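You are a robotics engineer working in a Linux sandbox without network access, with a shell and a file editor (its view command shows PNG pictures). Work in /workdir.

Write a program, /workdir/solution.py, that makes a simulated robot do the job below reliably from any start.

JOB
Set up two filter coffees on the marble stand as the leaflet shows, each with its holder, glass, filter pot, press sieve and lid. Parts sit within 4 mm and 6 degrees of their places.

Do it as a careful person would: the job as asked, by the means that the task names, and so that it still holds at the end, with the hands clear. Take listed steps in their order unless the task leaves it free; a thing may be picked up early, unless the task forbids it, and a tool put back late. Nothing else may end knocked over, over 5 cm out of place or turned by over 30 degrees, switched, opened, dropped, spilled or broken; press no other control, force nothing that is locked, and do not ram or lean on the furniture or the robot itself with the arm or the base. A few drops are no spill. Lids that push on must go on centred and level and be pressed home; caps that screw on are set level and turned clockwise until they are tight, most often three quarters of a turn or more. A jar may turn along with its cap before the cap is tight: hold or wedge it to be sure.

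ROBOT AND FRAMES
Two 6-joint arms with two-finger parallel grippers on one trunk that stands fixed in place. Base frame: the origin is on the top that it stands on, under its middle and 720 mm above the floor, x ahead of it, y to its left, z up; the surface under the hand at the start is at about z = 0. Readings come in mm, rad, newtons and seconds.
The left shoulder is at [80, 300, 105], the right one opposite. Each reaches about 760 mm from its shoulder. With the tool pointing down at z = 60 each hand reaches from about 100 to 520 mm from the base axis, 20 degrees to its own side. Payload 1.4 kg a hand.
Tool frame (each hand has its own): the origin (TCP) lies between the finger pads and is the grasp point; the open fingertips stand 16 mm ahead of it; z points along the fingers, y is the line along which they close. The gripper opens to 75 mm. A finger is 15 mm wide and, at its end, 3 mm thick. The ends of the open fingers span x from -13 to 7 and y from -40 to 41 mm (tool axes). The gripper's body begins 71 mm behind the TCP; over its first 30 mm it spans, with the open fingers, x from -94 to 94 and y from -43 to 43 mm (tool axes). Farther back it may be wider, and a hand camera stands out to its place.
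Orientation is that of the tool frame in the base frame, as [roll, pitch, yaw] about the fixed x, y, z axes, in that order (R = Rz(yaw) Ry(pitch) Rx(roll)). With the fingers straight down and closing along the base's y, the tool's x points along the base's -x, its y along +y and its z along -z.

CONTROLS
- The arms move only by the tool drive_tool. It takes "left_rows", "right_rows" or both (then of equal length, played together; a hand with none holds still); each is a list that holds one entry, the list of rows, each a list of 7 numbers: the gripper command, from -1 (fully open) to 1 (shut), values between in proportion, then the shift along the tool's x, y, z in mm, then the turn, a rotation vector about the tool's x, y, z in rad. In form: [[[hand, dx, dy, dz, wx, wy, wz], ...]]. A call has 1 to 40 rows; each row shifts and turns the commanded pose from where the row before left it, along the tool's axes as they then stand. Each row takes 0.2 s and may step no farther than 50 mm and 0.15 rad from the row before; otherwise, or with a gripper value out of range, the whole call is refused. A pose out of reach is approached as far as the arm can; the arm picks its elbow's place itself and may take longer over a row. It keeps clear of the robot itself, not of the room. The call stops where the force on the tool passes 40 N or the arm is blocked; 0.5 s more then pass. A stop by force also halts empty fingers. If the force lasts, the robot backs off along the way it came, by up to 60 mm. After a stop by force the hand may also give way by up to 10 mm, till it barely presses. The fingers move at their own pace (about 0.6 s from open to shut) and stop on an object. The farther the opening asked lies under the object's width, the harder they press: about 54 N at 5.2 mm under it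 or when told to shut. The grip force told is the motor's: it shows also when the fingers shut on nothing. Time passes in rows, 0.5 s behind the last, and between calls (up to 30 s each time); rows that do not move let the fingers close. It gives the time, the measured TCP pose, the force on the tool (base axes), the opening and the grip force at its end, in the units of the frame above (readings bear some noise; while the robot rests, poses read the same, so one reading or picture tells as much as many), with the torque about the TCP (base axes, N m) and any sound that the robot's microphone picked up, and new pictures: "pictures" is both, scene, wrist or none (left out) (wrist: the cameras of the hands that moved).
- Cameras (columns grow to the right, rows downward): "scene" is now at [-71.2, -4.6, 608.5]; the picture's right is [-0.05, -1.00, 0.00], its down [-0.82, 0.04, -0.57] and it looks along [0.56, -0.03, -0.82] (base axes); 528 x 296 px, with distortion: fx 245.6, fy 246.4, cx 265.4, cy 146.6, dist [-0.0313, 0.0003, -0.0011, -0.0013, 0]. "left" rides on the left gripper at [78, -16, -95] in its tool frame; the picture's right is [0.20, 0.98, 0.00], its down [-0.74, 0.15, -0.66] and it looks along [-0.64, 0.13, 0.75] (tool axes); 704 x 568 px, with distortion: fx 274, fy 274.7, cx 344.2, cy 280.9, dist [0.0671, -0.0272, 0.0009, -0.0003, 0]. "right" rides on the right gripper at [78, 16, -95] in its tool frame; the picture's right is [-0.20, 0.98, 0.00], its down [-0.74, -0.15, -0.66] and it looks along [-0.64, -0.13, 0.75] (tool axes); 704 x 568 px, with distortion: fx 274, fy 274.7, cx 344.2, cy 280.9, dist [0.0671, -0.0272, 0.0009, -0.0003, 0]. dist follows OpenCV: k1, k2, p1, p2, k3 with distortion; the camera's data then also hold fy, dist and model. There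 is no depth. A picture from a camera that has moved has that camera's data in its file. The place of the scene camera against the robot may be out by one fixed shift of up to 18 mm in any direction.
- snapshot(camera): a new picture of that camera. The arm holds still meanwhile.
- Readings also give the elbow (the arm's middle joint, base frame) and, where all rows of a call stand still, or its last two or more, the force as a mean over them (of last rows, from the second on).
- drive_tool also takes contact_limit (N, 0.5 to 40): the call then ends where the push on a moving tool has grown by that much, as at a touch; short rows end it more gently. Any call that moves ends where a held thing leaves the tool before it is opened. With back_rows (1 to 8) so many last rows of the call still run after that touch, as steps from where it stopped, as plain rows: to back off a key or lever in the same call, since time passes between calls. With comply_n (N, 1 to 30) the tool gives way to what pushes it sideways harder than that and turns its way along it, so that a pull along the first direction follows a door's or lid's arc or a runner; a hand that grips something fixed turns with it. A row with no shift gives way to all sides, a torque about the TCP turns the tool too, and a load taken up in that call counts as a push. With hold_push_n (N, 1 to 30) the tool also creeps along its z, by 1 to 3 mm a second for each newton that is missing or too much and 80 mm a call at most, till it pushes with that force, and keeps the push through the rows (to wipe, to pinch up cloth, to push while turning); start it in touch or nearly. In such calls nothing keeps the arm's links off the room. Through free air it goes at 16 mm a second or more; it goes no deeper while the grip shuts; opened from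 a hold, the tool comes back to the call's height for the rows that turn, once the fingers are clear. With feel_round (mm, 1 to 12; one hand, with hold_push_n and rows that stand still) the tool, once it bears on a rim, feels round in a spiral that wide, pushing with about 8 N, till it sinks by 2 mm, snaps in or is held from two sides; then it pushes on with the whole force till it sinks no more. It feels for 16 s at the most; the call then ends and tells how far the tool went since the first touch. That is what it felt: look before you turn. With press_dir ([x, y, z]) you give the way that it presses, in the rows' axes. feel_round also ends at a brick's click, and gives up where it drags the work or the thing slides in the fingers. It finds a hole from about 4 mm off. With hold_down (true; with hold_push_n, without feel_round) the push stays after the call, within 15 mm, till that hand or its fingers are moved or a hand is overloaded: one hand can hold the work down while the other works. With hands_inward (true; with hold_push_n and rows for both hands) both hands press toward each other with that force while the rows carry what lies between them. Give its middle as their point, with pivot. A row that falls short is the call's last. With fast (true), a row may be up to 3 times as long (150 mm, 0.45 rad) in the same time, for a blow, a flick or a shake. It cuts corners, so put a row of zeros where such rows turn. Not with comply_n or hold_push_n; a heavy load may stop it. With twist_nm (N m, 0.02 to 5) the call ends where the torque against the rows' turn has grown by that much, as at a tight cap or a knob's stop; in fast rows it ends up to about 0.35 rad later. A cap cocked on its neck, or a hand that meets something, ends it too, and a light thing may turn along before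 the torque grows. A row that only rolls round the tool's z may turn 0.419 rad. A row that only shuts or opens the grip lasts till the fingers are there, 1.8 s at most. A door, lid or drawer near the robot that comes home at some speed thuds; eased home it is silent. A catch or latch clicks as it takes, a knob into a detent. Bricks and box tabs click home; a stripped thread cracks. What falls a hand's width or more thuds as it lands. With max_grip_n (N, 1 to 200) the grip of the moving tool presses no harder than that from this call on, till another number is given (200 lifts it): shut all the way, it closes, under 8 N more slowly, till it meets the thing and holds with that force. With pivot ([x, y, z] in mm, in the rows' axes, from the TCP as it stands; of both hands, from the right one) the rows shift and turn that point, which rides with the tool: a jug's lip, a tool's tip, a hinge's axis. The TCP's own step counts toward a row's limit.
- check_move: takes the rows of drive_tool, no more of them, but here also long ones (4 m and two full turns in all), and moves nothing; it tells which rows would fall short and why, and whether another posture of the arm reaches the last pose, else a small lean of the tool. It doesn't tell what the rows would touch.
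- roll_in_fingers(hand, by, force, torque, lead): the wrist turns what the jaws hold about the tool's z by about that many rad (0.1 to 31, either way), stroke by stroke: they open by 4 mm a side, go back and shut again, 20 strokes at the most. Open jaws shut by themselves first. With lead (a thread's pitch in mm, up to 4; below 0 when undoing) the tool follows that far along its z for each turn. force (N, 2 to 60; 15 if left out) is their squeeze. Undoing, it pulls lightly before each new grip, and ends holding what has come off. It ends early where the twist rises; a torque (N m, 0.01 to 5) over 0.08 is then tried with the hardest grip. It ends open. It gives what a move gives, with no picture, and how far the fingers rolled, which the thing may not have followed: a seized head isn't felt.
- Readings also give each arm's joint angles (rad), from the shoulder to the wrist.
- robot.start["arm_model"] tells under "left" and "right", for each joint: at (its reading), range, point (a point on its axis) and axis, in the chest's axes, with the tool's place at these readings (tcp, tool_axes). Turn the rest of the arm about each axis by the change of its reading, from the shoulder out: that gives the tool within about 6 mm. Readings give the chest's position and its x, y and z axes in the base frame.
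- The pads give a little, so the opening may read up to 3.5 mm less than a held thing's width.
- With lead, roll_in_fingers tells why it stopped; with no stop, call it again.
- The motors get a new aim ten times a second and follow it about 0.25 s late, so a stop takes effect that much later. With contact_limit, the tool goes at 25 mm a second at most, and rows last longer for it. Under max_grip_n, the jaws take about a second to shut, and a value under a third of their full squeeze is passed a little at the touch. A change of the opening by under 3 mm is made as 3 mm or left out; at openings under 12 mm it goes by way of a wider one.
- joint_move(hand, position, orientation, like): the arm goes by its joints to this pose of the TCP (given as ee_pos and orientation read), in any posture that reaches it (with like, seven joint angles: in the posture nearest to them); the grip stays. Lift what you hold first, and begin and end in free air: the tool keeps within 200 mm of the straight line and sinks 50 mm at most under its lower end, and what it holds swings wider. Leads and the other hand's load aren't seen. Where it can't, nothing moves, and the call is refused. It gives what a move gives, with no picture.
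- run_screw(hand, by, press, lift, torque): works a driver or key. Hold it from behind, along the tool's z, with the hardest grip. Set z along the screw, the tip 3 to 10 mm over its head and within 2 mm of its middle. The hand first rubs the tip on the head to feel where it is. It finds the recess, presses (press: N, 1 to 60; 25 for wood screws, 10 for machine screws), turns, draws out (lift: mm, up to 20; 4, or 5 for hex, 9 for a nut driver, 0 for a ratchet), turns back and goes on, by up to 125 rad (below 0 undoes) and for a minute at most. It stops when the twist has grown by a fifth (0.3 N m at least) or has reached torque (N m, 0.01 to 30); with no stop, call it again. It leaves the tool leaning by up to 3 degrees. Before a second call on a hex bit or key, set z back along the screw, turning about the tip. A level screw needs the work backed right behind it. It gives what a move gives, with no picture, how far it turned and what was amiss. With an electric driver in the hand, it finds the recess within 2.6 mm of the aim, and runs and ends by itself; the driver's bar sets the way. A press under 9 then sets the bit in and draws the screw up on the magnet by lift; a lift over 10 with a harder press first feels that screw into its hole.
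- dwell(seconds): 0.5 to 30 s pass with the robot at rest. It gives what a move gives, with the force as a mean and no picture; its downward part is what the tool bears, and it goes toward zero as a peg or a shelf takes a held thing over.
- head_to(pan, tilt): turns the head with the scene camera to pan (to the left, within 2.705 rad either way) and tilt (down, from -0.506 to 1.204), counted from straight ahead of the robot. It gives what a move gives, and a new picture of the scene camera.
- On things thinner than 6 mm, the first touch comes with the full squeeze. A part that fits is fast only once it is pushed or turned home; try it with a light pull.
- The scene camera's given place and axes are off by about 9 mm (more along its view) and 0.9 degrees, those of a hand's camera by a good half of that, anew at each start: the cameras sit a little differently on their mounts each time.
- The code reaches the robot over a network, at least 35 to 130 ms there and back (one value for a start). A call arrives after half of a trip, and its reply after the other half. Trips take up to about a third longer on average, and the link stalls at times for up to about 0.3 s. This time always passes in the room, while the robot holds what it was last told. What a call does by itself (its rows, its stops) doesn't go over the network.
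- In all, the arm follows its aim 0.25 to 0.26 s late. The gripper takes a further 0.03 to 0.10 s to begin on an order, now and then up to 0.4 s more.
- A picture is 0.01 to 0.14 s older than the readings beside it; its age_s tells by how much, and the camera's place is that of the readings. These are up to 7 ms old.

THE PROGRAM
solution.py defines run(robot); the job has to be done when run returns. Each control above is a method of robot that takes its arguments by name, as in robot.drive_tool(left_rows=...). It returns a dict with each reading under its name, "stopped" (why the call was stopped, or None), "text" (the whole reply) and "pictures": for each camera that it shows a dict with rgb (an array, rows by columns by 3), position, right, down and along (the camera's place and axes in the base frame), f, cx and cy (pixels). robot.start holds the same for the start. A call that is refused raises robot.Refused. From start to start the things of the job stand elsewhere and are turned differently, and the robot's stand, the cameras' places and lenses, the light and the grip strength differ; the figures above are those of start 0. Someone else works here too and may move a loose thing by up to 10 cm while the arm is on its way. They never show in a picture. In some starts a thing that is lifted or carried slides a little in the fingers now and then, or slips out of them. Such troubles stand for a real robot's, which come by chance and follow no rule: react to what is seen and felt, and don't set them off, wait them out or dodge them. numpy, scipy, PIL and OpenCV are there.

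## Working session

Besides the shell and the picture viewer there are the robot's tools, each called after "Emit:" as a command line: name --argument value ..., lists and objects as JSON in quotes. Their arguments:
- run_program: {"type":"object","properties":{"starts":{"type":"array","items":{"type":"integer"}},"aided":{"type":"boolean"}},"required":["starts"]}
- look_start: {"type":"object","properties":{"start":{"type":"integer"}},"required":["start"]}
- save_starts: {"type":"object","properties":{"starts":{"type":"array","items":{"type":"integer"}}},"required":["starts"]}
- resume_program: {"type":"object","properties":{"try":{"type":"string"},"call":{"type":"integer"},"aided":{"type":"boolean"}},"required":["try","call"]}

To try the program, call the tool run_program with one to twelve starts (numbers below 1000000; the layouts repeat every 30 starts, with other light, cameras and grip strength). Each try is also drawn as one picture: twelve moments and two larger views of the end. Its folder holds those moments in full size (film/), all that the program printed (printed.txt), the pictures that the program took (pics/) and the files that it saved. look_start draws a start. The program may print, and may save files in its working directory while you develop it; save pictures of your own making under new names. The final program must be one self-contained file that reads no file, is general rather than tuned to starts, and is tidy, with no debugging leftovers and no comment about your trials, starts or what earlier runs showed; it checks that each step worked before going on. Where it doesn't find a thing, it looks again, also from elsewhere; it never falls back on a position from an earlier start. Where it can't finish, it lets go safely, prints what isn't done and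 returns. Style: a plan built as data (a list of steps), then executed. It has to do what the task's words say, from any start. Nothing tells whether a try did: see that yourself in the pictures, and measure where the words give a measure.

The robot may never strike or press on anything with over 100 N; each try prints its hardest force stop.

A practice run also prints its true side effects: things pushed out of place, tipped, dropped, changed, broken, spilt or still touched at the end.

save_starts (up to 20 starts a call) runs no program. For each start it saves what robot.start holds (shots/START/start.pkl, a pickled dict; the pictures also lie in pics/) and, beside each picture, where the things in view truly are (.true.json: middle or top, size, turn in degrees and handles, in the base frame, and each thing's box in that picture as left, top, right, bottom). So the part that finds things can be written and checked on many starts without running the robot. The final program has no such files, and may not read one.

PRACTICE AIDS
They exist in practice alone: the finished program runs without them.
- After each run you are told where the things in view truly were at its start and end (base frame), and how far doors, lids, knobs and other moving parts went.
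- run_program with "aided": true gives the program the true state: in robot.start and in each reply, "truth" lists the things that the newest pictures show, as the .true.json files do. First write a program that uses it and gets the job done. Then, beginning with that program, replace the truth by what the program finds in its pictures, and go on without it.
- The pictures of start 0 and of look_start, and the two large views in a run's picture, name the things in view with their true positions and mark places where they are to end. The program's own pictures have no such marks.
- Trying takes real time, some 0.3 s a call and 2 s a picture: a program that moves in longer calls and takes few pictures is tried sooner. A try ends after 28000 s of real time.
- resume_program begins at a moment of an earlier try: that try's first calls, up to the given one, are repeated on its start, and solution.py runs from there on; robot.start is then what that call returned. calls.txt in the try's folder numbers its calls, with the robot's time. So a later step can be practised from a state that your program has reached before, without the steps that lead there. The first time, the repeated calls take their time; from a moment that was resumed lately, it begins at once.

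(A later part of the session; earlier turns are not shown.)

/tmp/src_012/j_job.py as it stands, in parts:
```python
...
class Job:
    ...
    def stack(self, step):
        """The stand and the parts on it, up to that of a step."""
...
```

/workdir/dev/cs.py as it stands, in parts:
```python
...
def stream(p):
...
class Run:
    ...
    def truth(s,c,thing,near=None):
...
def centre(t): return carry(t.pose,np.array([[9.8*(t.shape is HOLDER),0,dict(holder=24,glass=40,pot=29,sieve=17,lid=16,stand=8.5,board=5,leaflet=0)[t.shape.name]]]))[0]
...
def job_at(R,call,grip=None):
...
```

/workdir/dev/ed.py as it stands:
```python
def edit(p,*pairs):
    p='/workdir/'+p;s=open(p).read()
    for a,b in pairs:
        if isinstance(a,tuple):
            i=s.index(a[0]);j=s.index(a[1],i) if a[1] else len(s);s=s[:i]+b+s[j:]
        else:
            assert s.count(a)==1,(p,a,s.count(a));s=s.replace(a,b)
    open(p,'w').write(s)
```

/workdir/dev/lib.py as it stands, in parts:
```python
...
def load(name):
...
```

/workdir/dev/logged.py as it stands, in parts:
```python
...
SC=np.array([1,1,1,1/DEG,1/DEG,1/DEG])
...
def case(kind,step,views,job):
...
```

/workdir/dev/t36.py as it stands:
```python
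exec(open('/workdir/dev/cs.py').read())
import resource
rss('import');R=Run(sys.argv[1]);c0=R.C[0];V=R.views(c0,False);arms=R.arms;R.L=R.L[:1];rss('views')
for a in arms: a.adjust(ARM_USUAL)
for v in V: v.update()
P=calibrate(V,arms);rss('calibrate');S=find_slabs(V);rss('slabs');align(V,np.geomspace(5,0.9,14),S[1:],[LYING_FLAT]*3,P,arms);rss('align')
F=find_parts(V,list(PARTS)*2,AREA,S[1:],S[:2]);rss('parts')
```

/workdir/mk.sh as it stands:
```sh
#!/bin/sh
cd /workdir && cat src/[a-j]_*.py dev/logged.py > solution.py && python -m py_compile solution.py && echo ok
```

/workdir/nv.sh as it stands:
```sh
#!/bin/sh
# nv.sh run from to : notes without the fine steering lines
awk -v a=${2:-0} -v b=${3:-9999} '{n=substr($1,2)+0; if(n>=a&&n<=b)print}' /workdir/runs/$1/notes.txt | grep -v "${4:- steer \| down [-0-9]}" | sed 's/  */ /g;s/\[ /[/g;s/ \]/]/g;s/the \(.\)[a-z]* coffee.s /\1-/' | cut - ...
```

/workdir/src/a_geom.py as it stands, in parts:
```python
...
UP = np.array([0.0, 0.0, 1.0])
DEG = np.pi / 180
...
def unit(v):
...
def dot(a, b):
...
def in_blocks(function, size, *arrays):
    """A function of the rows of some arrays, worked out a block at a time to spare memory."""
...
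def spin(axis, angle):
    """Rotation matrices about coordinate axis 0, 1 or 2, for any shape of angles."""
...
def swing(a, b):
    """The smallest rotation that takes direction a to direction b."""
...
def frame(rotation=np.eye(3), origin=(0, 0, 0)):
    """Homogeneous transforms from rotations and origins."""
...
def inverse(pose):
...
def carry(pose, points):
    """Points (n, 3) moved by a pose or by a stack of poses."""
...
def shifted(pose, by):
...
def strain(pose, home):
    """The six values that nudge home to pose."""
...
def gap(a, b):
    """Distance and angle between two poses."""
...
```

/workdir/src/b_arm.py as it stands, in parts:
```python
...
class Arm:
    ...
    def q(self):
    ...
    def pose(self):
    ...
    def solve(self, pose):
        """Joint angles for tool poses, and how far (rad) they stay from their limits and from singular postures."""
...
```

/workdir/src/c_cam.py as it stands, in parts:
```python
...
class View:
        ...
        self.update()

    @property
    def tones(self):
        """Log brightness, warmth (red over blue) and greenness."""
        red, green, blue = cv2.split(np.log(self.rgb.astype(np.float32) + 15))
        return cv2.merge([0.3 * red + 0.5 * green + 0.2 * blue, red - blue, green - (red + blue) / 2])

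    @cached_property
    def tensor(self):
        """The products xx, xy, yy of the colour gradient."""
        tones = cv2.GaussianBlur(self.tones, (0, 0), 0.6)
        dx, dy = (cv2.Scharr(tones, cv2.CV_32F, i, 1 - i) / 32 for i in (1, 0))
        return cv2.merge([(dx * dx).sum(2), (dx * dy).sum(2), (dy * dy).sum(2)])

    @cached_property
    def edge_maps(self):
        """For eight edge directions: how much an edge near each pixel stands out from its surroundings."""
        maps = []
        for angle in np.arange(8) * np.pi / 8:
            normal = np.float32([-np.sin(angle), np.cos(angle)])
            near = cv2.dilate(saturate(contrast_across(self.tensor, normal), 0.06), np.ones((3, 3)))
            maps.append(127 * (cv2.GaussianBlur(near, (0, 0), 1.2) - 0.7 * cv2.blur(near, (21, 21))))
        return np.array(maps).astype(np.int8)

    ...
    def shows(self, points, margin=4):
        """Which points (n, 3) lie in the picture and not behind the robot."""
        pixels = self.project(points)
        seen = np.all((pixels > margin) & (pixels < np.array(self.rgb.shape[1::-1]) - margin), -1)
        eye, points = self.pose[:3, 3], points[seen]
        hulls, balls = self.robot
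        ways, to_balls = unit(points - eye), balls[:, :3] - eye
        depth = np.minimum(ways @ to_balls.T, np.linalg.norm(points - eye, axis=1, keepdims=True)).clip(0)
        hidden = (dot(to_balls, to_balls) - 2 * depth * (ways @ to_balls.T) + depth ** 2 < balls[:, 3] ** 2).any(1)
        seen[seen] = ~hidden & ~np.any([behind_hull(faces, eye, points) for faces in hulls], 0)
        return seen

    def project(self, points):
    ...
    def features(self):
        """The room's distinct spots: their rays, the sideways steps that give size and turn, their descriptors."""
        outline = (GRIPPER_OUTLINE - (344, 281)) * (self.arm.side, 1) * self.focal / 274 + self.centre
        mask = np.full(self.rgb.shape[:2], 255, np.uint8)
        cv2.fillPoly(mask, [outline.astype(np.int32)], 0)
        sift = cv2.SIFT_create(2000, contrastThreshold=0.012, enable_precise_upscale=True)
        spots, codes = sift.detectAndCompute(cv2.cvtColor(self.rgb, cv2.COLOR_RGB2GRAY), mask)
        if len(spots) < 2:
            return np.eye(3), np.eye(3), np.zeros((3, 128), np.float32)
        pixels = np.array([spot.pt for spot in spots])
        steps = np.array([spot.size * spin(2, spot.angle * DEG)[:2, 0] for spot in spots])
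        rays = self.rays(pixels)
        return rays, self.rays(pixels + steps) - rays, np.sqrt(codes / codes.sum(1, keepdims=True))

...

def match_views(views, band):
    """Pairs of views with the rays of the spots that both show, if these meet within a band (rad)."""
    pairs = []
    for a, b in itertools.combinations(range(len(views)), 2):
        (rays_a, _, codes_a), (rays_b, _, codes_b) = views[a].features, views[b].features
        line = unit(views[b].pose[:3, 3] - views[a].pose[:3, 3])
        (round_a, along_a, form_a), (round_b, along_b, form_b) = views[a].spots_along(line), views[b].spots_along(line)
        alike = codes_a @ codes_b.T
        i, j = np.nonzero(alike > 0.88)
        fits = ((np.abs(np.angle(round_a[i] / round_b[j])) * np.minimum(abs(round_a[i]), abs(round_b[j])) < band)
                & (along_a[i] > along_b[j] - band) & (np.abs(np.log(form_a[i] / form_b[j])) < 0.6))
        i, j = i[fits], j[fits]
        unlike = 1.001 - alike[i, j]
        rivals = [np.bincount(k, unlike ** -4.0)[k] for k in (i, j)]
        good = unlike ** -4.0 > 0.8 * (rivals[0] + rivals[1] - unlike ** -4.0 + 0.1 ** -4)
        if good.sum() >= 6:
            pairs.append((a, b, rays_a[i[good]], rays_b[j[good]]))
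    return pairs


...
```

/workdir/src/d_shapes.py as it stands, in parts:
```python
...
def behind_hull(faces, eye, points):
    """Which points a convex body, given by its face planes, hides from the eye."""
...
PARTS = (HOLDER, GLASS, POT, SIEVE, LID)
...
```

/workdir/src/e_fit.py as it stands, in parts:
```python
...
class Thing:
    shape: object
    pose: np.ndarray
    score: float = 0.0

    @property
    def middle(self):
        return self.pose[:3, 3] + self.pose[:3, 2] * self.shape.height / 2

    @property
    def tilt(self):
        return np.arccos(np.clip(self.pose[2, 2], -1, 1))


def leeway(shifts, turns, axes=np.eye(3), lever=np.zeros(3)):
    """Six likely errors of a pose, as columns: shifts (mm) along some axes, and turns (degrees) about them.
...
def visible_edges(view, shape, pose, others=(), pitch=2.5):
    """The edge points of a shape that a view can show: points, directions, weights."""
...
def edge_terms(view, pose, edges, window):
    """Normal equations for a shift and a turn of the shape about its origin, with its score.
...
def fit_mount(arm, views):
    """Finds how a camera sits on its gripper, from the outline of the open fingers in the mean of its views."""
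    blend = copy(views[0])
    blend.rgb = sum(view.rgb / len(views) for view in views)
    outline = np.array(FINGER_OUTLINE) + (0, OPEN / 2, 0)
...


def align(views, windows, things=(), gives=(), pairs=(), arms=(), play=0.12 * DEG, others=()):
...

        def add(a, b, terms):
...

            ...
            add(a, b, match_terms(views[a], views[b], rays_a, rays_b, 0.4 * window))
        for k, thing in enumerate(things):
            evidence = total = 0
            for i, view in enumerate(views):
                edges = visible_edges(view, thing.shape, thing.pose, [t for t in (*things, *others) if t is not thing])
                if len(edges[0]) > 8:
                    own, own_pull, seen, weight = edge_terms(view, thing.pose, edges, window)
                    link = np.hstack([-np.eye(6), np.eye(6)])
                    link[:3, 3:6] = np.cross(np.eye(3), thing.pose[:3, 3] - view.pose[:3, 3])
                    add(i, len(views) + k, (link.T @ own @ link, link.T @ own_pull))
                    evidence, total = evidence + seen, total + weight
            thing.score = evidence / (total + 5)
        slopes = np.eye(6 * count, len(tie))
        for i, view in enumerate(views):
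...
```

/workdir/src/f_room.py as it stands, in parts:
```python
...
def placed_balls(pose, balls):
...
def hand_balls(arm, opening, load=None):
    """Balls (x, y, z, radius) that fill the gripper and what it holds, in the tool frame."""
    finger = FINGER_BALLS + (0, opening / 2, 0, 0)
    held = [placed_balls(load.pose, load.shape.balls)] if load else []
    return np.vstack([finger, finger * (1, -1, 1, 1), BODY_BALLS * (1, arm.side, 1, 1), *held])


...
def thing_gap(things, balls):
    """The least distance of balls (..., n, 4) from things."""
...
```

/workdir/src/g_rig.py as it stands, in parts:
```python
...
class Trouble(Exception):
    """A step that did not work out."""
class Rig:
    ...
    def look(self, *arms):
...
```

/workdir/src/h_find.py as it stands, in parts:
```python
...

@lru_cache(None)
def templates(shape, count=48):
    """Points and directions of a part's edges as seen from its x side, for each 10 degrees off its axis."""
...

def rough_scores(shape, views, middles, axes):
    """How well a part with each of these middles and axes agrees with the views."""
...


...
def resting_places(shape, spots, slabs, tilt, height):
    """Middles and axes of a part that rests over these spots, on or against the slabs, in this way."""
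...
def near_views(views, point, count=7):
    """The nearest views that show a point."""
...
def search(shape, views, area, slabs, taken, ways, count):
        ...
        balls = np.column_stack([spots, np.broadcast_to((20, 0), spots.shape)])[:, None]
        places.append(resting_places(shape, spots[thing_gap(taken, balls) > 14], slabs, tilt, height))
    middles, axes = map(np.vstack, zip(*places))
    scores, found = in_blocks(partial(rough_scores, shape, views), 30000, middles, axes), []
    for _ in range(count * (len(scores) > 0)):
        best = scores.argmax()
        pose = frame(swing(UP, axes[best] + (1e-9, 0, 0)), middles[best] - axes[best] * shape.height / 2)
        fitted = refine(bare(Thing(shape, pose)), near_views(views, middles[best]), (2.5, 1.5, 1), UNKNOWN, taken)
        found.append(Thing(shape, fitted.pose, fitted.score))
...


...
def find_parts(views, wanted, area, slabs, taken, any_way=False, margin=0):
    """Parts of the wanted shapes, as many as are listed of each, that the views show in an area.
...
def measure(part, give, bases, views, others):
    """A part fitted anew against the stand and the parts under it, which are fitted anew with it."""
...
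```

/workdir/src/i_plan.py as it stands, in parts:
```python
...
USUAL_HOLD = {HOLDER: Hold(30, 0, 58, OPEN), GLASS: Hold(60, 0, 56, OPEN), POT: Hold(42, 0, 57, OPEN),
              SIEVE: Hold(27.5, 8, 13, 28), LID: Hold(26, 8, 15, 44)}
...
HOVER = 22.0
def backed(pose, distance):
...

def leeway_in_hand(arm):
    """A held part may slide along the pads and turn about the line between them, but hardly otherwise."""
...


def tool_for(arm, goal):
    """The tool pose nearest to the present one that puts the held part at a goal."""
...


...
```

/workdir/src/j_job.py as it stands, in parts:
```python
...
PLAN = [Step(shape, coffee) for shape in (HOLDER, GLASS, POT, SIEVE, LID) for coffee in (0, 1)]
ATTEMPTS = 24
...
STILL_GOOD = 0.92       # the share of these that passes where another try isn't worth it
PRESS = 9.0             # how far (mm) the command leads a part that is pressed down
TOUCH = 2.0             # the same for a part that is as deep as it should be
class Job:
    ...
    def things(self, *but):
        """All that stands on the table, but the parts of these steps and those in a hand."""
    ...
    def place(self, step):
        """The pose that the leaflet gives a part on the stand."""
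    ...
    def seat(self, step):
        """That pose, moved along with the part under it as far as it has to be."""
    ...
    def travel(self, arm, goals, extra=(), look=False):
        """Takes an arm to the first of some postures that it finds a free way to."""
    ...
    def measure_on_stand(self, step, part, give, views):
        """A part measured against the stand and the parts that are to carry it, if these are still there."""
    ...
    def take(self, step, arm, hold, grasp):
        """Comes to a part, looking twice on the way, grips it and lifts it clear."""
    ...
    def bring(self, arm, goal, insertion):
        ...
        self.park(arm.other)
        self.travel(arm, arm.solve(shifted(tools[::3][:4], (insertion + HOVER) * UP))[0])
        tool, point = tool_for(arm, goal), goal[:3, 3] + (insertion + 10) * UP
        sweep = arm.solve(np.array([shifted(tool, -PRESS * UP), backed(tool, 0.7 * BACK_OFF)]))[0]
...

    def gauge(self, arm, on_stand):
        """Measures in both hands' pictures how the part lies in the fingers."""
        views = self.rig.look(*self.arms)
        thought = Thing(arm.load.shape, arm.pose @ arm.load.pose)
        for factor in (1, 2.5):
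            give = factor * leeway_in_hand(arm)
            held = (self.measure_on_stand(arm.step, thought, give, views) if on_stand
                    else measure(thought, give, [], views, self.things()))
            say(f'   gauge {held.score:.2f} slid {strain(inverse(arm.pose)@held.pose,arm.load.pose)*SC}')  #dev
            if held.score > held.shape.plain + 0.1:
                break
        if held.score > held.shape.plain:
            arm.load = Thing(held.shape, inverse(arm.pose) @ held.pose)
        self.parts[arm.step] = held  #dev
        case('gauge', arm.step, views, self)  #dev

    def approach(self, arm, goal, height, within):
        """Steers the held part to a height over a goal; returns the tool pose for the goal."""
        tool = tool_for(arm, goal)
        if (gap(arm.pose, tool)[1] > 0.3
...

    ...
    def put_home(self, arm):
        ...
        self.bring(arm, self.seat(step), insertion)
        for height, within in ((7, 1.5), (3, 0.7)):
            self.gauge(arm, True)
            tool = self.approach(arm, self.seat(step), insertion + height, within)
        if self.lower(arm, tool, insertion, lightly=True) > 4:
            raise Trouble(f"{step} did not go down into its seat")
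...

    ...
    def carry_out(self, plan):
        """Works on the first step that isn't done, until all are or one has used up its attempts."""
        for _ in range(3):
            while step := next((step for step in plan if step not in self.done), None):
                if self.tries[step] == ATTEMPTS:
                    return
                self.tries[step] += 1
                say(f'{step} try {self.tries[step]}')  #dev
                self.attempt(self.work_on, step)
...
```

```bash
cd /workdir && cat > dev/t48.py <<'E'
# truth of the held part in the tool frame at every call with pictures
exec(open('/workdir/dev/cs.py').read())
for n in sys.argv[1:]:
    R=Run(n)
    for c in R.C:
        if c['kind']!='gauge': continue
        k=0 if c['loads'][0] is not None else 1;sh=PLAN[c['step']].shape
        t=Thing(sh,c['tools'][k]@c['loads'][k]);o=R.truth(c,t)
        L=c['loads'][k];h=USUAL_HOLD[sh].height;g=carry(L,h*UP[None])[0]
        if o is None: print(c['call'],sh.name,'no truth');continue
        d=o['centre']-centre(t)
        if abs(g[2]-USUAL_HOLD[sh].depth)>4 or abs(g[0])>4 or abs(o['tilt']-t.tilt/DEG)>3: print(n,c['call'],sh.name,'grip pt',g,'tilt mine %.0f true %d'%(t.tilt/DEG,o['tilt']),'truth-mine',d,'width',R.state[c['call']][k][2])
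E
OMP_NUM_THREADS=1 python dev/t48.py 014_start5 014_start2 014_start7 014_start9 014_start29 013_start5 013_start3;./nv.sh 014_start5 107 135 zzz | cut -c1-150
```

```text
014_start5 37 holder grip pt [-0.56  0.64 16.64] tilt mine 1 true 1 truth-mine [ 4.66 -2.99 -0.42] width 58.2
014_start5 40 holder grip pt [-0.35  0.49 16.66] tilt mine 1 true 1 truth-mine [ 5.54 -3.04 -0.36] width 58.2
014_start5 119 glass grip pt [ 0.01  0.   -2.72] tilt mine 1 true 26 truth-mine [ 40.45  -0.05 -16.09] width 57.2
014_start5 123 glass grip pt [ 0.38 -0.67 29.82] tilt mine 32 true 32 truth-mine [ 4.71 -3.25 -0.04] width 57.2
014_start5 129 glass grip pt [ 2.14 -1.16 28.92] tilt mine 11 true 10 truth-mine [ 4.74 -2.87 -0.05] width 56.9
014_start5 133 glass grip pt [ 2.68 -0.75 28.81] tilt mine 1 true 0 truth-mine [ 5.02 -3.77 -0.24] width 56.9
014_start5 455 sieve grip pt [ 0.95  0.19 13.03] tilt mine 1 true 0 truth-mine [ 5.03 -3.1  -0.32] width 12.7
014_start5 551 glass grip pt [ 2.2   0.97 17.53] tilt mine 18 true 18 truth-mine [ 4.39 -2.55 -0.26] width 57.7
014_start5 558 glass grip pt [ 2.87  0.21 19.02] tilt mine 4 true 3 truth-mine [ 7.88 -2.6  -1.52] width 57.5
014_start7 150 glass grip pt [-20.41   2.08  16.32] tilt mine 87 true 87 truth-mine [ 5.49  4.91 -1.35] width 51.5
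014_start7 292 pot grip pt [ 1.37 -0.38  9.58] tilt mine 3 true 3 truth-mine [-1.15  8.23 -0.79] width 57.4
014_start7 295 pot grip pt [ 1.72 -1.17  9.48] tilt mine 1 true 1 truth-mine [-1.69  8.56 -0.44] width 57.4
014_start7 352 sieve grip pt [ 4.38  0.02 13.82] tilt mine 0 true 0 truth-mine [-1.1   8.36 -1.33] width 12.6
014_start7 355 sieve grip pt [ 4.56 -0.36 13.91] tilt mine 0 true 1 truth-mine [-1.71  8.31 -1.64] width 12.6
014_start29 196 glass grip pt [-1.32  0.27 -4.99] tilt mine 85 true 86 truth-mine [-4.35  0.52 -0.45] width 56.7
014_start29 305 sieve grip pt [-0.55  0.08  3.7 ] tilt mine 0 true 0 truth-mine [-2.79 -1.8  -1.39] width 13.0
013_start3 51 holder grip pt [ 0.04 -0.35 -4.77] tilt mine 1 true 0 truth-mine [-2.01  4.59 -1.07] width 57.6
013_start3 54 holder grip pt [ 0.32 -0.62 -4.99] tilt mine 0 true 1 truth-mine [-1.6   5.03 -0.17] width 57.6
013_start3 162 glass grip pt [ 6.58  0.04 -3.52] tilt mine 34 true 34 truth-mine [-1.54  3.91 -0.93] width 55.2
013_start3 168 glass grip pt [ 5.73  0.42 -3.46] tilt mine 1 true 1 truth-mine [-1.49  4.53 -1.15] width 55.2
013_start3 171 glass grip pt [ 5.59  0.7  -3.18] tilt mine 1 true 1 truth-mine [-1.92  5.19 -0.83] width 55.2
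013_start3 318 lid grip pt [5.79 0.32 9.89] tilt mine 1 true 1 truth-mine [-1.78  3.28 -1.28] width 15.0
013_start3 321 lid grip pt [ 5.82  0.39 10.25] tilt mine 1 true 1 truth-mine [-1.89  3.15 -1.07] width 15.0
013_start3 349 lid grip pt [9.35 0.27 3.66] tilt mine 3 true 3 truth-mine [-2.71  4.16 -1.41] width 14.6
013_start3 352 lid grip pt [9.46 0.52 3.62] tilt mine 0 true 0 truth-mine [-2.62  3.55 -1.12] width 14.6
[107] sight glass 0.50 moved [2.4 3.12 -0.23] tilt 85.8
[107] l-glass try 2
[107] plan 0.52 left lean 60 tilt 86 direct
[110] sight glass 0.71 moved [-0.98 0.58 -0.08] tilt 85.7
[111] sight glass 0.55 moved [-0.13 0.35 0.1] tilt 85.7
[114] steer [0.31 -0.35 0.9 0.29 0.19 -0.07]
[115] gripped 56.7 19.6 miss [0.78 -1.03 2.4]
[119] fit | glass 0.25 [-9.7 -2. -1.6] | stand 0.80 [0.4 1. -0.] | holder 0.65 [-0.9 -0.3 0.1]
[119] gauge 0.25 slid [6.35 -0.62 -7.7 1.22 11.47 0.89]
[119] fit | glass 0.27 [-0.4 -1.2 -1.4] | stand 0.81 [0.1 0.4 -0.] | holder 0.67 [-0.6 0.1 0.1]
[119] gauge 0.27 slid [1.47 -1.15 0.19 2.5 6.76 1.3]
[121] steer [-0.85 -1.53 1.75 -0.36 -0.03 -0.3]
[122] steer [0.25 -0.41 1.68 -0.23 -0.07 -0.21]
[123] fit | glass 0.20 [0.5 -0.4 -0.1] | stand 0.80 [-0.4 0.2 -0.] | holder 0.61 [-0.3 0.2 0.1]
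[123] gauge 0.20 slid [-0.17 -0.43 0.41 -0.15 -0.71 0.1]
[123] fit | glass 0.66 [59.6 2.1 -7.5] | stand 0.80 [-0. -0.1 -0.] | holder 0.60 [-0.1 -0.1 0.]
[123] gauge 0.66 slid [-23.03 -6.45 55.11 11.43 -31.91 3.68]
[123] !! l-glass can't be put down as it is held
[125] l-glass try 3
[129] fit | glass 0.60 [-12.2 2.8 0.9] | stand 0.79 [0.4 0.3 -0.] | holder 0.68 [-0.1 0.4 0.]
[129] gauge 0.60 slid [10.57 0.28 -6.71 0.87 9.9 2.62]
[131] steer [1.25 0.2 1.86 -0.45 -0.75 0.02]
[132] steer [0.1 1.04 0.62 -0.16 -0.36 0.]
[133] fit | glass 0.57 [-0.3 0.5 -0.2] | stand 0.79 [0.2 0.1 -0.] | holder 0.71 [-0.1 0.2 0.]
[133] gauge 0.57 slid [0.48 0.44 -0.05 -0.02 -0.08 0.01]
[134] steer [0.64 0.5 -0.84 -0.1 -0.17 0.01]
[135] steer [-0.15 0.63 -0.76 -0.01 0.06 0.09]
```

```bash
cd /workdir && python - <<'E'
exec(open('dev/ed.py').read())
edit('src/i_plan.py',
(("def leeway_in_hand(arm):","def tool_for"),'''def leeway_in_hand(arm, slide):
    """A held part may slide along the pads (mm) and turn about the line between them, but hardly otherwise."""
    axis = (arm.pose @ arm.load.pose)[:3, 2]
    side = unit(np.cross(arm.pose[:3, 1], axis))
    axes = np.column_stack([side, np.cross(axis, side), axis])
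    return leeway((slide, 1.5, slide), (1.2, 2 * slide, 4), axes, -arm.hold.height * axis)


'''))
edit('src/j_job.py',
(("    def gauge(self, arm, on_stand):","    def approach("),'''    def gauge(self, arm, on_stand):
        """Measures in both hands' pictures how the part lies in the fingers; tells whether it could."""
        views, fits = self.rig.look(*self.arms), []
        for slide, outward in SLIDES:
            thought = Thing(arm.load.shape, backed(arm.pose, -outward) @ arm.load.pose)
            give = leeway_in_hand(arm, slide)
            fits.append(self.measure_on_stand(arm.step, thought, give, views) if on_stand
                        else measure(thought, give, [], views, self.things()))
            say(f'   gauge {fits[-1].score:.2f} slid {strain(inverse(arm.pose)@fits[-1].pose,arm.load.pose)*SC}')  #dev
            if fits[-1].score > thought.shape.plain + 0.12:
                break
        held = fits[np.argmax([fit.score - 0.03 * k for k, fit in enumerate(fits)])]
        if held.score > held.shape.plain:
            arm.load = Thing(held.shape, inverse(arm.pose) @ held.pose)
        self.parts[arm.step] = held  #dev
        case('gauge', arm.step, views, self)  #dev
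        return held.score > held.shape.plain

'''),
("PRESS = 9.0 ","SLIDES = ((2.5, 0), (6, 5), (9, 18))    # by how much (mm) a held part may have slid, and how far outward\nPRESS = 9.0 "),
('''        for height, within in ((7, 1.5), (3, 0.7)):
            self.gauge(arm, True)
            tool = self.approach(arm, self.seat(step), insertion + height, within)
''','''        if not self.gauge(arm, True) and self.tries[step] < ATTEMPTS / 3:
            raise Trouble(f"{step} is not to be made out in the fingers")
        self.approach(arm, self.seat(step), insertion + 7, 1.5)
        self.gauge(arm, True)
        tool = self.approach(arm, self.seat(step), insertion + 3, 0.7)
'''),
('''        self.travel(arm, arm.solve(shifted(tools[::3][:4], (insertion + HOVER) * UP))[0])
''','''        q, spare = arm.solve(shifted(tools[::3][:4, None], np.outer(insertion + HOVER + np.array([16, 8, 0]), UP)))
        self.travel(arm, q[spare > (0.04, 0.04, -1)])
'''))
edit('src/f_room.py',
('''    """Balls (x, y, z, radius) that fill the gripper and what it holds, in the tool frame."""''',
'''    """Balls (x, y, z, radius) in the tool frame that fill the gripper and what it holds, also if that slides."""'''),
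("held = [placed_balls(load.pose, load.shape.balls)] if load else []","held = [placed_balls(shifted(load.pose, slide * UP), load.shape.balls) for slide in (0, 15) if load]"))
E
cat > dev/t49.py <<'E'
# gauge with synthetic slides
exec(open('/workdir/dev/cs.py').read())
def say(*a): pass
rng=np.random.default_rng(1)
for n in sys.argv[1:]:
    R=Run(n);last=-9
    for c in R.C:
        if c['kind']!='gauge': continue
        first=c['call']-last>6;last=c['call']
        if not first: continue
        J=job_at(R,c['call']);k=0 if c['loads'][0] is not None else 1;a=J.arms[k];sh=a.load.shape;true=a.load.pose.copy()
        on=np.linalg.norm(((a.pose@true)[:3,3]-J.place(a.step)[:3,3])[:2])<70
        z,x,r=rng.uniform(0,30 if sh.height>35 else 15),rng.normal(0,3),rng.uniform(-30,30)*DEG
        if (n,c['call'])==('014_start5',119): z=x=r=0
        g=carry(true,a.hold.height*UP[None])[0];a.load=Thing(sh,frame(spin(1,r),g-(x,0,z))@frame(origin=-g)@true)
        J.rig.look=lambda *arms:R.views(c,False);t=time.time();s0=c['parts'][c['step']][1]
        try: ok=J.gauge(a,on)
        except Trouble as e: ok=str(e)
        e=np.linalg.norm(a.load.middle-Thing(sh,true).middle);w=np.arccos(min(1,a.load.pose[:3,2]@true[:3,2]))/DEG
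        print(n[4:],c['call'],sh.name,int(on),f'z {z:.0f} r {r/DEG:.0f} -> {ok} {J.parts[a.step].score:.2f} ({s0:.2f}) err {e:.1f} {w:.1f} {time.time()-t:.1f}s','BAD'*int(e>2 or w>3),flush=True)
E
export OMP_NUM_THREADS=1; python dev/t49.py 014_start5 014_start9 > v/p0.txt 2>&1 & python dev/t49.py 014_start2 014_start7 014_start29 > v/p1.txt 2>&1; wait; cat v/p0.txt v/p1.txt | wc -l; grep -h "BAD\|Error\| 119 " v/p0.txt v/p1.txt; tail -3 v/p0.txt
```

```text
74
start5 119 glass 1 z 0 r 0 -> True 0.56 (0.27) err 38.9 27.3 1.3s BAD
start5 161 glass 0 z 10 r -12 -> True 0.44 (0.47) err 1.1 3.3 1.2s BAD
start29 53 holder 1 z 4 r -17 -> True 0.66 (0.75) err 2.1 9.5 0.8s BAD
start9 238 sieve 1 z 0 r -5 -> True 0.71 (0.73) err 0.2 0.4 0.8s 
start9 271 lid 1 z 2 r -7 -> True 0.73 (0.73) err 0.1 0.1 0.8s 
start9 295 lid 1 z 11 r -4 -> True 0.72 (0.72) err 0.4 0.3 0.8s 
```

```bash
cd /workdir && python - <<'E'
exec(open('dev/ed.py').read())
edit('src/j_job.py',
('''in the fingers; tells whether it could."""''','''in the fingers.

        Returns how far (mm) it lies from where it was thought to, or None if it can't be made out."""'''),
('''        if held.score > held.shape.plain:
            arm.load = Thing(held.shape, inverse(arm.pose) @ held.pose)
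        self.parts[arm.step] = held  #dev
        case('gauge', arm.step, views, self)  #dev
        return held.score > held.shape.plain
''','''        self.parts[arm.step] = held  #dev
        if held.score < held.shape.plain:
            case('gauge', arm.step, views, self)  #dev
            return None
        distance, angle = gap(held.pose, arm.pose @ arm.load.pose)
        arm.load = Thing(held.shape, inverse(arm.pose) @ held.pose)
        case('gauge', arm.step, views, self)  #dev
        return distance + angle * held.shape.radius
'''),
('''        if not self.gauge(arm, True) and''','''        if self.gauge(arm, True) is None and'''),
('''        self.gauge(arm, True)
        tool = self.approach(arm, self.seat(step), insertion + 3, 0.7)
''','''        for _ in range(3):
            surprise = self.gauge(arm, True)
            tool = self.approach(arm, self.seat(step), insertion + 3, 0.7)
            if surprise is None or surprise < 3:
                break
'''))
E
./mk.sh; ./nv.sh 014_start29 270 305 | grep -v "fit" | cut -c1-150;  ./nv.sh 014_start5 575 640 | grep -v "fit\|gauge" | cut -c1-150
```

```text
ok
[275] gripped 57.7 16.2 miss [-1.12 0.26 0.8]
[279] gauge 0.89 slid [0.12 0.06 -0.89 0. 0.12 -0.]
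[282] gauge 0.90 slid [0.32 -0.38 -0.31 0.02 -0.03 -0.01]
[290] lowered to 0.1
[293] placed 0.39 [0.23 1.32 -0.36 -0.02 0.19 -120.31] below [0.06, 0.26]
[293] l-sieve try 1
[293] plan 0.44 left lean 20 tilt 0 direct
[296] sight sieve 0.77 moved [0.13 0.93 -1.29] tilt 0.0
[297] sight sieve 0.73 moved [0.07 0.2 0.] tilt 0.0
[301] gripped 13.0 16.7 miss [0.29 -0.22 2.63]
[305] gauge 0.81 slid [0.19 0.13 -1.77 -0.09 0. 0.04]
[576] gripped 56.2 20.7 miss [0.13 0.5 2.49]
[598] lowered to 0.8
[601] placed 0.28 [0.75 -0.81 -0.28 -0.25 0.05 -44.87] below [0.07]
[601] l-pot try 2
[601] plan 0.93 left lean 30 tilt 0 direct
[603] sight pot 0.07 moved [0.67 -0.91 -0.75] tilt 0.0
[603] !! l-pot is not where it was
[604] l-pot try 3
[613] found l-pot 0.88 [105.9 -62.78 29.14] tilt 0
[613] l-pot try 4
[613] plan 0.87 right lean 40 tilt 0 direct
[616] sight pot 0.86 moved [-1.18 1.62 -0.28] tilt 0.2
[617] sight pot 0.82 moved [-0.61 0.16 0.05] tilt 0.2
[621] gripped 57.5 19.7 miss [0.74 1.06 1.14]
[637] lowered to 0.3
[640] placed 0.16 [0.25 0.02 -0.1 -0.82 0.36 -49.83] below [0.05, 0.2]
[640] l-sieve try 2
[640] plan 0.37 left lean 20 tilt 0 direct
```

Emit:
run_program --starts '[0,6,19,1,4,8,10,11,12,18,20,23]' --aided true

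```text
start 0: the program did not end by itself; ended at 103 s after 25 calls; force stops 0; side effects: none; picture: runs/015_start0/film.png
truly, at the start (base frame, mm): marble stand middle [279.0, -122.0, 9.0], turned 178.0 degrees; glass holder middle [224.0, 271.0, 31.0], turned -166.0 degrees; coffee glass middle [465.0, 162.0, 50.0], turned 37.0 degrees; filter pot middle [456.0, 29.0, 39.0], turned -168.0 degrees; press sieve middle [362.0, 135.0, 27.0], turned -90.0 degrees; filter lid middle [204.0, 27.0, 22.0], turned 31.0 degrees; glass holder middle [301.0, -488.0, 34.0], turned -20.0 degrees; coffee glass middle [433.0, -515.0, 50.0], turned -151.0 degrees; filter pot middle [448.0, -304.0, 35.0], turned 130.0 degrees; press sieve middle [409.0, -412.0, 27.0], turned -94.0 degrees; filter lid middle [246.0, -380.0, 26.0], turned -130.0 degrees; left filter coffee parts board middle [357.0, 135.0, 5.0], turned -90.0 degrees; right filter coffee parts board middle [355.0, -443.0, 5.0], turned -88.0 degrees
truly, at the end (base frame, mm): marble stand middle [279.0, -122.0, 9.0], turned 178.0 degrees; glass holder middle [224.0, 271.0, 31.0], turned -166.0 degrees; coffee glass middle [465.0, 162.0, 50.0], turned 37.0 degrees; filter pot middle [456.0, 29.0, 39.0], turned -168.0 degrees; press sieve middle [362.0, 135.0, 27.0], turned -90.0 degrees; filter lid middle [204.0, 27.0, 22.0], turned 31.0 degrees; glass holder middle [301.0, -488.0, 34.0], turned -20.0 degrees; coffee glass middle [433.0, -515.0, 50.0], turned -151.0 degrees; filter pot middle [448.0, -304.0, 35.0], turned 130.0 degrees; press sieve middle [409.0, -412.0, 27.0], turned -94.0 degrees; filter lid middle [246.0, -380.0, 26.0], turned -130.0 degrees; right filter coffee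 parts board middle [355.0, -443.0, 5.0], turned -88.0 degrees; left filter coffee parts board middle [357.0, 135.0, 5.0], turned -90.0 degrees

start 6: the program ran to its end; ended at 796 s after 321 calls; force stops 0; side effects: none; picture: runs/015_start6/film.png
truly, at the start (base frame, mm): marble stand middle [354.0, -98.0, 9.0], turned -29.0 degrees; glass holder middle [214.0, 185.0, 34.0], turned -138.0 degrees; coffee glass middle [408.0, 266.0, 50.0], turned 34.0 degrees; filter pot middle [476.0, 153.0, 39.0], turned 1.0 degrees; press sieve middle [353.0, 54.0, 27.0], turned -165.0 degrees; filter lid middle [265.0, 72.0, 26.0], turned -127.0 degrees; glass holder middle [284.0, -465.0, 35.0], turned 88.0 degrees; coffee glass middle [328.0, -314.0, 50.0], turned -71.0 degrees; filter pot middle [427.0, -335.0, 39.0], turned 138.0 degrees; press sieve middle [368.0, -433.0, 27.0], turned 155.0 degrees; filter lid middle [195.0, -242.0, 21.0], turned -90.0 degrees; right filter coffee parts board middle [357.0, -345.0, 5.0], turned -90.0 degrees; left filter coffee parts board middle [358.0, 169.0, 5.0], turned -85.0 degrees; filter coffee leaflet middle [622.0, -80.0, 133.0], turned -90.0 degrees
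truly, at the end (base frame, mm): marble stand middle [354.0, -98.0, 9.0], turned -29.0 degrees; glass holder middle [297.0, -66.0, 32.0], turned 150.0 degrees; coffee glass middle [305.0, -71.0, 52.0], turned -2.0 degrees; filter pot middle [305.0, -70.0, 113.0], turned -56.0 degrees; filter lid middle [306.0, -70.0, 151.0], turned -163.0 degrees; glass holder middle [412.0, -130.0, 32.0], turned -29.0 degrees; coffee glass middle [403.0, -124.0, 52.0], turned -78.0 degrees; filter pot middle [403.0, -125.0, 113.0], turned 146.0 degrees; filter lid middle [404.0, -126.0, 151.0], turned -76.0 degrees; right filter coffee parts board middle [357.0, -345.0, 5.0], turned -90.0 degrees; left filter coffee parts board middle [358.0, 169.0, 5.0], turned -85.0 degrees
Both filter coffees are set up.
calls 321 pics 121 wall 2309 robot 1109 cpu 183 mem 489

start 19: the simulator could not run this start; take another

start 1: the simulator could not run this start; take another

start 4: the simulator could not run this start; take another

start 8: the simulator could not run this start; take another

start 10: the simulator could not run this start; take another

start 11: the simulator could not run this start; take another

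start 12: the program ran to its end; ended at 890 s after 346 calls; force stops 0; side effects: none; picture: runs/015_start12/film.png
truly, at the start (base frame, mm): marble stand middle [282.0, 65.0, 9.0], turned 173.0 degrees; glass holder middle [249.0, 479.0, 28.0], turned 84.0 degrees; coffee glass middle [452.0, 405.0, 50.0], turned -51.0 degrees; filter pot middle [461.0, 235.0, 39.0], turned 151.0 degrees; press sieve middle [342.0, 212.0, 25.0], turned -25.0 degrees; filter lid middle [246.0, 288.0, 26.0], turned -144.0 degrees; glass holder middle [284.0, -287.0, 34.0], turned -71.0 degrees; coffee glass middle [577.0, -324.0, 27.0], turned 98.0 degrees; filter pot middle [453.0, -139.0, 39.0], turned 52.0 degrees; press sieve middle [377.0, -321.0, 27.0], turned -158.0 degrees; filter lid middle [223.0, -169.0, 26.0], turned 45.0 degrees; left filter coffee parts board middle [342.0, 342.0, 5.0], turned -85.0 degrees; right filter coffee parts board middle [354.0, -229.0, 5.0], turned -82.0 degrees; filter coffee leaflet middle [622.0, 70.0, 133.0], turned -90.0 degrees
truly, at the end (base frame, mm): marble stand middle [282.0, 65.0, 9.0], turned 173.0 degrees; glass holder middle [346.0, 57.0, 32.0], turned -7.0 degrees; coffee glass middle [338.0, 58.0, 52.0], turned -55.0 degrees; filter pot middle [338.0, 58.0, 113.0], turned 142.0 degrees; filter lid middle [338.0, 58.0, 151.0], turned 146.0 degrees; glass holder middle [217.0, 74.0, 32.0], turned 173.0 degrees; coffee glass middle [226.0, 72.0, 52.0], turned 33.0 degrees; filter pot middle [226.0, 74.0, 113.0], turned 145.0 degrees; filter lid middle [227.0, 74.0, 151.0], turned 93.0 degrees; left filter coffee parts board middle [342.0, 342.0, 5.0], turned -85.0 degrees; right filter coffee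 parts board middle [354.0, -229.0, 5.0], turned -82.0 degrees
Both filter coffees are set up.
calls 346 pics 127 wall 2457 robot 1223 cpu 193 mem 498

start 18: the simulator could not run this start; take another

start 20: the simulator could not run this start; take another

start 23: the simulator could not run this start; take another
```

```bash
cd /workdir && rm -rf runs/015_start{0,1,4,8,10,11,18,19,20,23} && python - <<'E'
exec(open('dev/ed.py').read())
edit('src/c_cam.py',
('''    @cached_property
    def tensor(self):''','''    @property
    @lru_cache(7)
    def tensor(self):'''),
('''        return cv2.merge([(dx * dx).sum(2), (dx * dy).sum(2), (dy * dy).sum(2)])''',
'''        return cv2.merge([cv2.transform(a * b, np.ones((1, 3))) for a, b in ((dx, dx), (dx, dy), (dy, dy))])'''),
('''    @cached_property
    def edge_maps(self):''','''    @property
    @lru_cache(6)
    def edge_maps(self):'''),
('''        maps = []
        for angle in np.arange(8) * np.pi / 8:
            normal = np.float32([-np.sin(angle), np.cos(angle)])
''','''        maps = np.empty((8, *self.rgb.shape[:2]), np.int8)
        for k in range(8):
            normal = np.float32([-np.sin(k * np.pi / 8), np.cos(k * np.pi / 8)])
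'''),
('''            maps.append(127 * (cv2.GaussianBlur(near, (0, 0), 1.2) - 0.7 * cv2.blur(near, (21, 21))))
        return np.array(maps).astype(np.int8)''','''            maps[k] = 127 * (cv2.GaussianBlur(near, (0, 0), 1.2) - 0.7 * cv2.blur(near, (21, 21)))
        return maps'''),
('''        eye, points = self.pose[:3, 3], points[seen]
        hulls, balls = self.robot
''','''        seen[seen] = ~in_blocks(self.robot_hides, 3000, points[seen])
        return seen

    def robot_hides(self, points):
        eye, (hulls, balls) = self.pose[:3, 3], self.robot
'''),
('''        seen[seen] = ~hidden & ~np.any([behind_hull(faces, eye, points) for faces in hulls], 0)
        return seen
''','''        return hidden | np.any([behind_hull(faces, eye, points) for faces in hulls], 0)
'''),
("np.sqrt(codes / codes.sum(1, keepdims=True))","codes.astype(np.uint8)"),
("np.zeros((3, 128), np.float32)","np.ones((3, 128), np.uint8)"),
("        alike = codes_a @ codes_b.T\n","        alike = unit32(codes_a) @ unit32(codes_b).T\n"),
('''def match_views(views, band):''','''def likeness(codes_a, codes_b):
    """0 to 1 for each pair of descriptors."""
    a, b = (np.sqrt(codes / codes.sum(1, np.float32, keepdims=True)) for codes in (codes_a, codes_b))
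    return a @ b.T


def match_views(views, band):'''),
("unit32(codes_a) @ unit32(codes_b).T","likeness(codes_a, codes_b)"),
)
edit('src/e_fit.py',
('''        for k, thing in enumerate(things):
            evidence = total = 0
            for i, view in enumerate(views):
                edges = visible_edges(view, thing.shape, thing.pose, [t for t in (*things, *others) if t is not thing])
                if len(edges[0]) > 8:
                    own, own_pull, seen, weight = edge_terms(view, thing.pose, edges, window)
                    link = np.hstack([-np.eye(6), np.eye(6)])
                    link[:3, 3:6] = np.cross(np.eye(3), thing.pose[:3, 3] - view.pose[:3, 3])
                    add(i, len(views) + k, (link.T @ own @ link, link.T @ own_pull))
                    evidence, total = evidence + seen, total + weight
            thing.score = evidence / (total + 5)
''','''        sums = np.zeros((len(things), 2))
        for (i, view), (k, thing) in itertools.product(enumerate(views), enumerate(things)):
            edges = visible_edges(view, thing.shape, thing.pose, [t for t in (*things, *others) if t is not thing])
            if len(edges[0]) > 8:
                own, own_pull, *evidence = edge_terms(view, thing.pose, edges, window)
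                link = np.hstack([-np.eye(6), np.eye(6)])
                link[:3, 3:6] = np.cross(np.eye(3), thing.pose[:3, 3] - view.pose[:3, 3])
                add(i, len(views) + k, (link.T @ own @ link, link.T @ own_pull))
                sums[k] += evidence
        for thing, (evidence, total) in zip(things, sums):
            thing.score = evidence / (total + 5)
'''),
("    blend.rgb = sum(view.rgb / len(views) for view in views)","    blend.rgb = sum(view.rgb / np.float32(len(views)) for view in views)"))
edit('src/h_find.py',
(("def rough_scores(","@lru_cache(None)\ndef rests"),'''def template_fits(shape, view, middles, axes):
    """For a part with each of these middles and axes: its weighted agreement with a view, and that weight."""
    towards, fits = view.pose[:3, 3] - middles, np.zeros((len(middles), 2), np.float32)
    distance = np.linalg.norm(towards, axis=1)
    near = np.flatnonzero(distance < 520)
    near = near[view.shows(middles[near], 20)]
    bins = (np.arccos(np.clip(dot(unit(towards[near]), axes[near]), -0.999, 1)) / (10 * DEG)).astype(int)
    height, width = view.rgb.shape[:2]
    for k in np.unique(bins):
        own = near[bins == k]
        side = unit(np.cross(axes[own], towards[own]))
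        turned = view.pose[:3, :3].T @ np.stack([np.cross(side, axes[own]), side, axes[own]], -1)
        local = (turned.astype(np.float32).reshape(-1, 3) @ templates(shape)[k]).reshape(len(own), 3, 2, -1)
        points = local[:, :, 0] - (towards[own] @ view.pose[:3, :3]).astype(np.float32)[..., None]
        flat = points[:, :2] / points[:, 2:]
        way = local[:, :2, 1] - flat * local[:, 2:, 1]
        direction = (np.arctan2(way[:, 1], way[:, 0]) * (8 / np.pi) + 8.5).astype(np.int32) & 7
        r2 = flat[:, 0] ** 2 + flat[:, 1] ** 2
        gain = 1 + r2 * (float(view.dist[0]) + r2 * float(view.dist[1]))
        column, row = ((flat[:, i] * gain * float(view.focal[i]) + float(view.centre[i] + 0.5))
                       .clip(0, size - 1).astype(np.int32) for i, size in enumerate((width, height)))
        fits[own, 1] = np.minimum(1, (300 / distance[own]) ** 3)
        fits[own, 0] = fits[own, 1] * view.edge_maps.take((direction * height + row) * width + column).mean(1) / 127
    return fits


def rough_scores(shape, views, middles, axes):
    """How well a part with each of these middles and axes agrees with the views."""
    sums = sum((in_blocks(partial(template_fits, shape, view), 7000, middles, axes) for view in views),
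               np.tile((0, 0.6), (len(middles), 1)))
    return sums[:, 0] / sums[:, 1]


'''),
('''        places.append(resting_places(shape, spots[thing_gap(taken, balls) > 14], slabs, tilt, height))
    middles, axes = map(np.vstack, zip(*places))
    scores, found = in_blocks(partial(rough_scores, shape, views), 30000, middles, axes), []
''','''        places.append(np.float32(resting_places(shape, spots[thing_gap(taken, balls) > 14], slabs, tilt, height)))
    middles, axes = places = np.concatenate(places, 1)
    scores, found = rough_scores(shape, views, middles, axes), []
'''),
('''        pose = frame(swing(UP, axes[best] + (1e-9, 0, 0)), middles[best] - axes[best] * shape.height / 2)
''','''        pose = frame(swing(UP, axes[best] + (1e-9, 0, 0)), middles[best]) @ frame(origin=-shape.height / 2 * UP)
'''))
s=open('dev/t36.py').read()
s=s.replace("R=Run(sys.argv[1]);c0=R.C[0]","_st=stream\ndef stream(p):\n    f=open(p,'rb');return [pickle.load(f) for _ in range(26 if 'log' in p else 1)]\nR=Run(sys.argv[1]);c0=R.C[0]").replace("rss('parts')","rss('parts');print([(p.shape.name,round(float(p.score),2)) for p in F]);P=F[0].middle;F=find_parts(near_views(V,P,6),list(PARTS),((P[0]-160,P[0]+160),(P[1]-160,P[1]+160)),S[1:],S[:2],True);rss('anyway')")
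open('dev/t36.py','w').write(s)
E
export OMP_NUM_THREADS=1; python dev/t36.py 014_start9; head -14 runs/014_start9/notes.txt | cut -c1-100
```

```text
import 88 88 0s
views 153 133 1s
mount 0.98 [ 0.33 -0.23 -0.36 -0.19 -0.1   0.03]
mount 0.98 [ 0.1   0.03 -0.19 -0.03 -0.03  0.03]
calibrate 260 178 18s
slabs 260 183 22s
align 260 221 29s
parts 270 253 63s
[('pot', 0.85), ('lid', 0.85), ('pot', 0.83), ('lid', 0.79), ('holder', 0.76), ('holder', 0.74), ('sieve', 0.71), ('glass', 0.68), ('glass', 0.65), ('sieve', 0.71)]
anyway 270 253 72s
[25] mount 0.98 [ 6.39  2.48 -6.24 -0.41 -0.09  0.03]
[25] mount 0.98 [ 1.07 -4.18 -4.34 -0.03 -0.06  0.13]
[25] slabs 0.90 0.67 0.66 matches 5765
[25] found the left coffee's glass 0.68 [458.4  327.15  27.45] tilt 86
[25] found the right coffee's glass 0.65 [ 352.75 -532.92   50.55] tilt 0
[25] found the right coffee's sieve 0.71 [ 453.94 -520.99   27.61] tilt 1
[25] found the left coffee's holder 0.76 [202.72 161.07  26.83] tilt 19
[25] found the right coffee's pot 0.83 [ 430.6  -424.6    38.78] tilt 0
[25] found the left coffee's sieve 0.71 [355.4  131.3   27.33] tilt 0
[25] found the right coffee's holder 0.73 [ 148.94 -393.22   18.4 ] tilt 0
[25] found the right coffee's lid 0.79 [ 252.9  -345.37   25.45] tilt 1
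[25] found the left coffee's pot 0.85 [440.98  50.5   38.67] tilt 0
[25] found the left coffee's lid 0.85 [189.96  34.45  20.79] tilt 15
[25] the left coffee's holder try 1
```

```bash
cd /workdir && ./mk.sh
```

```text
ok
```

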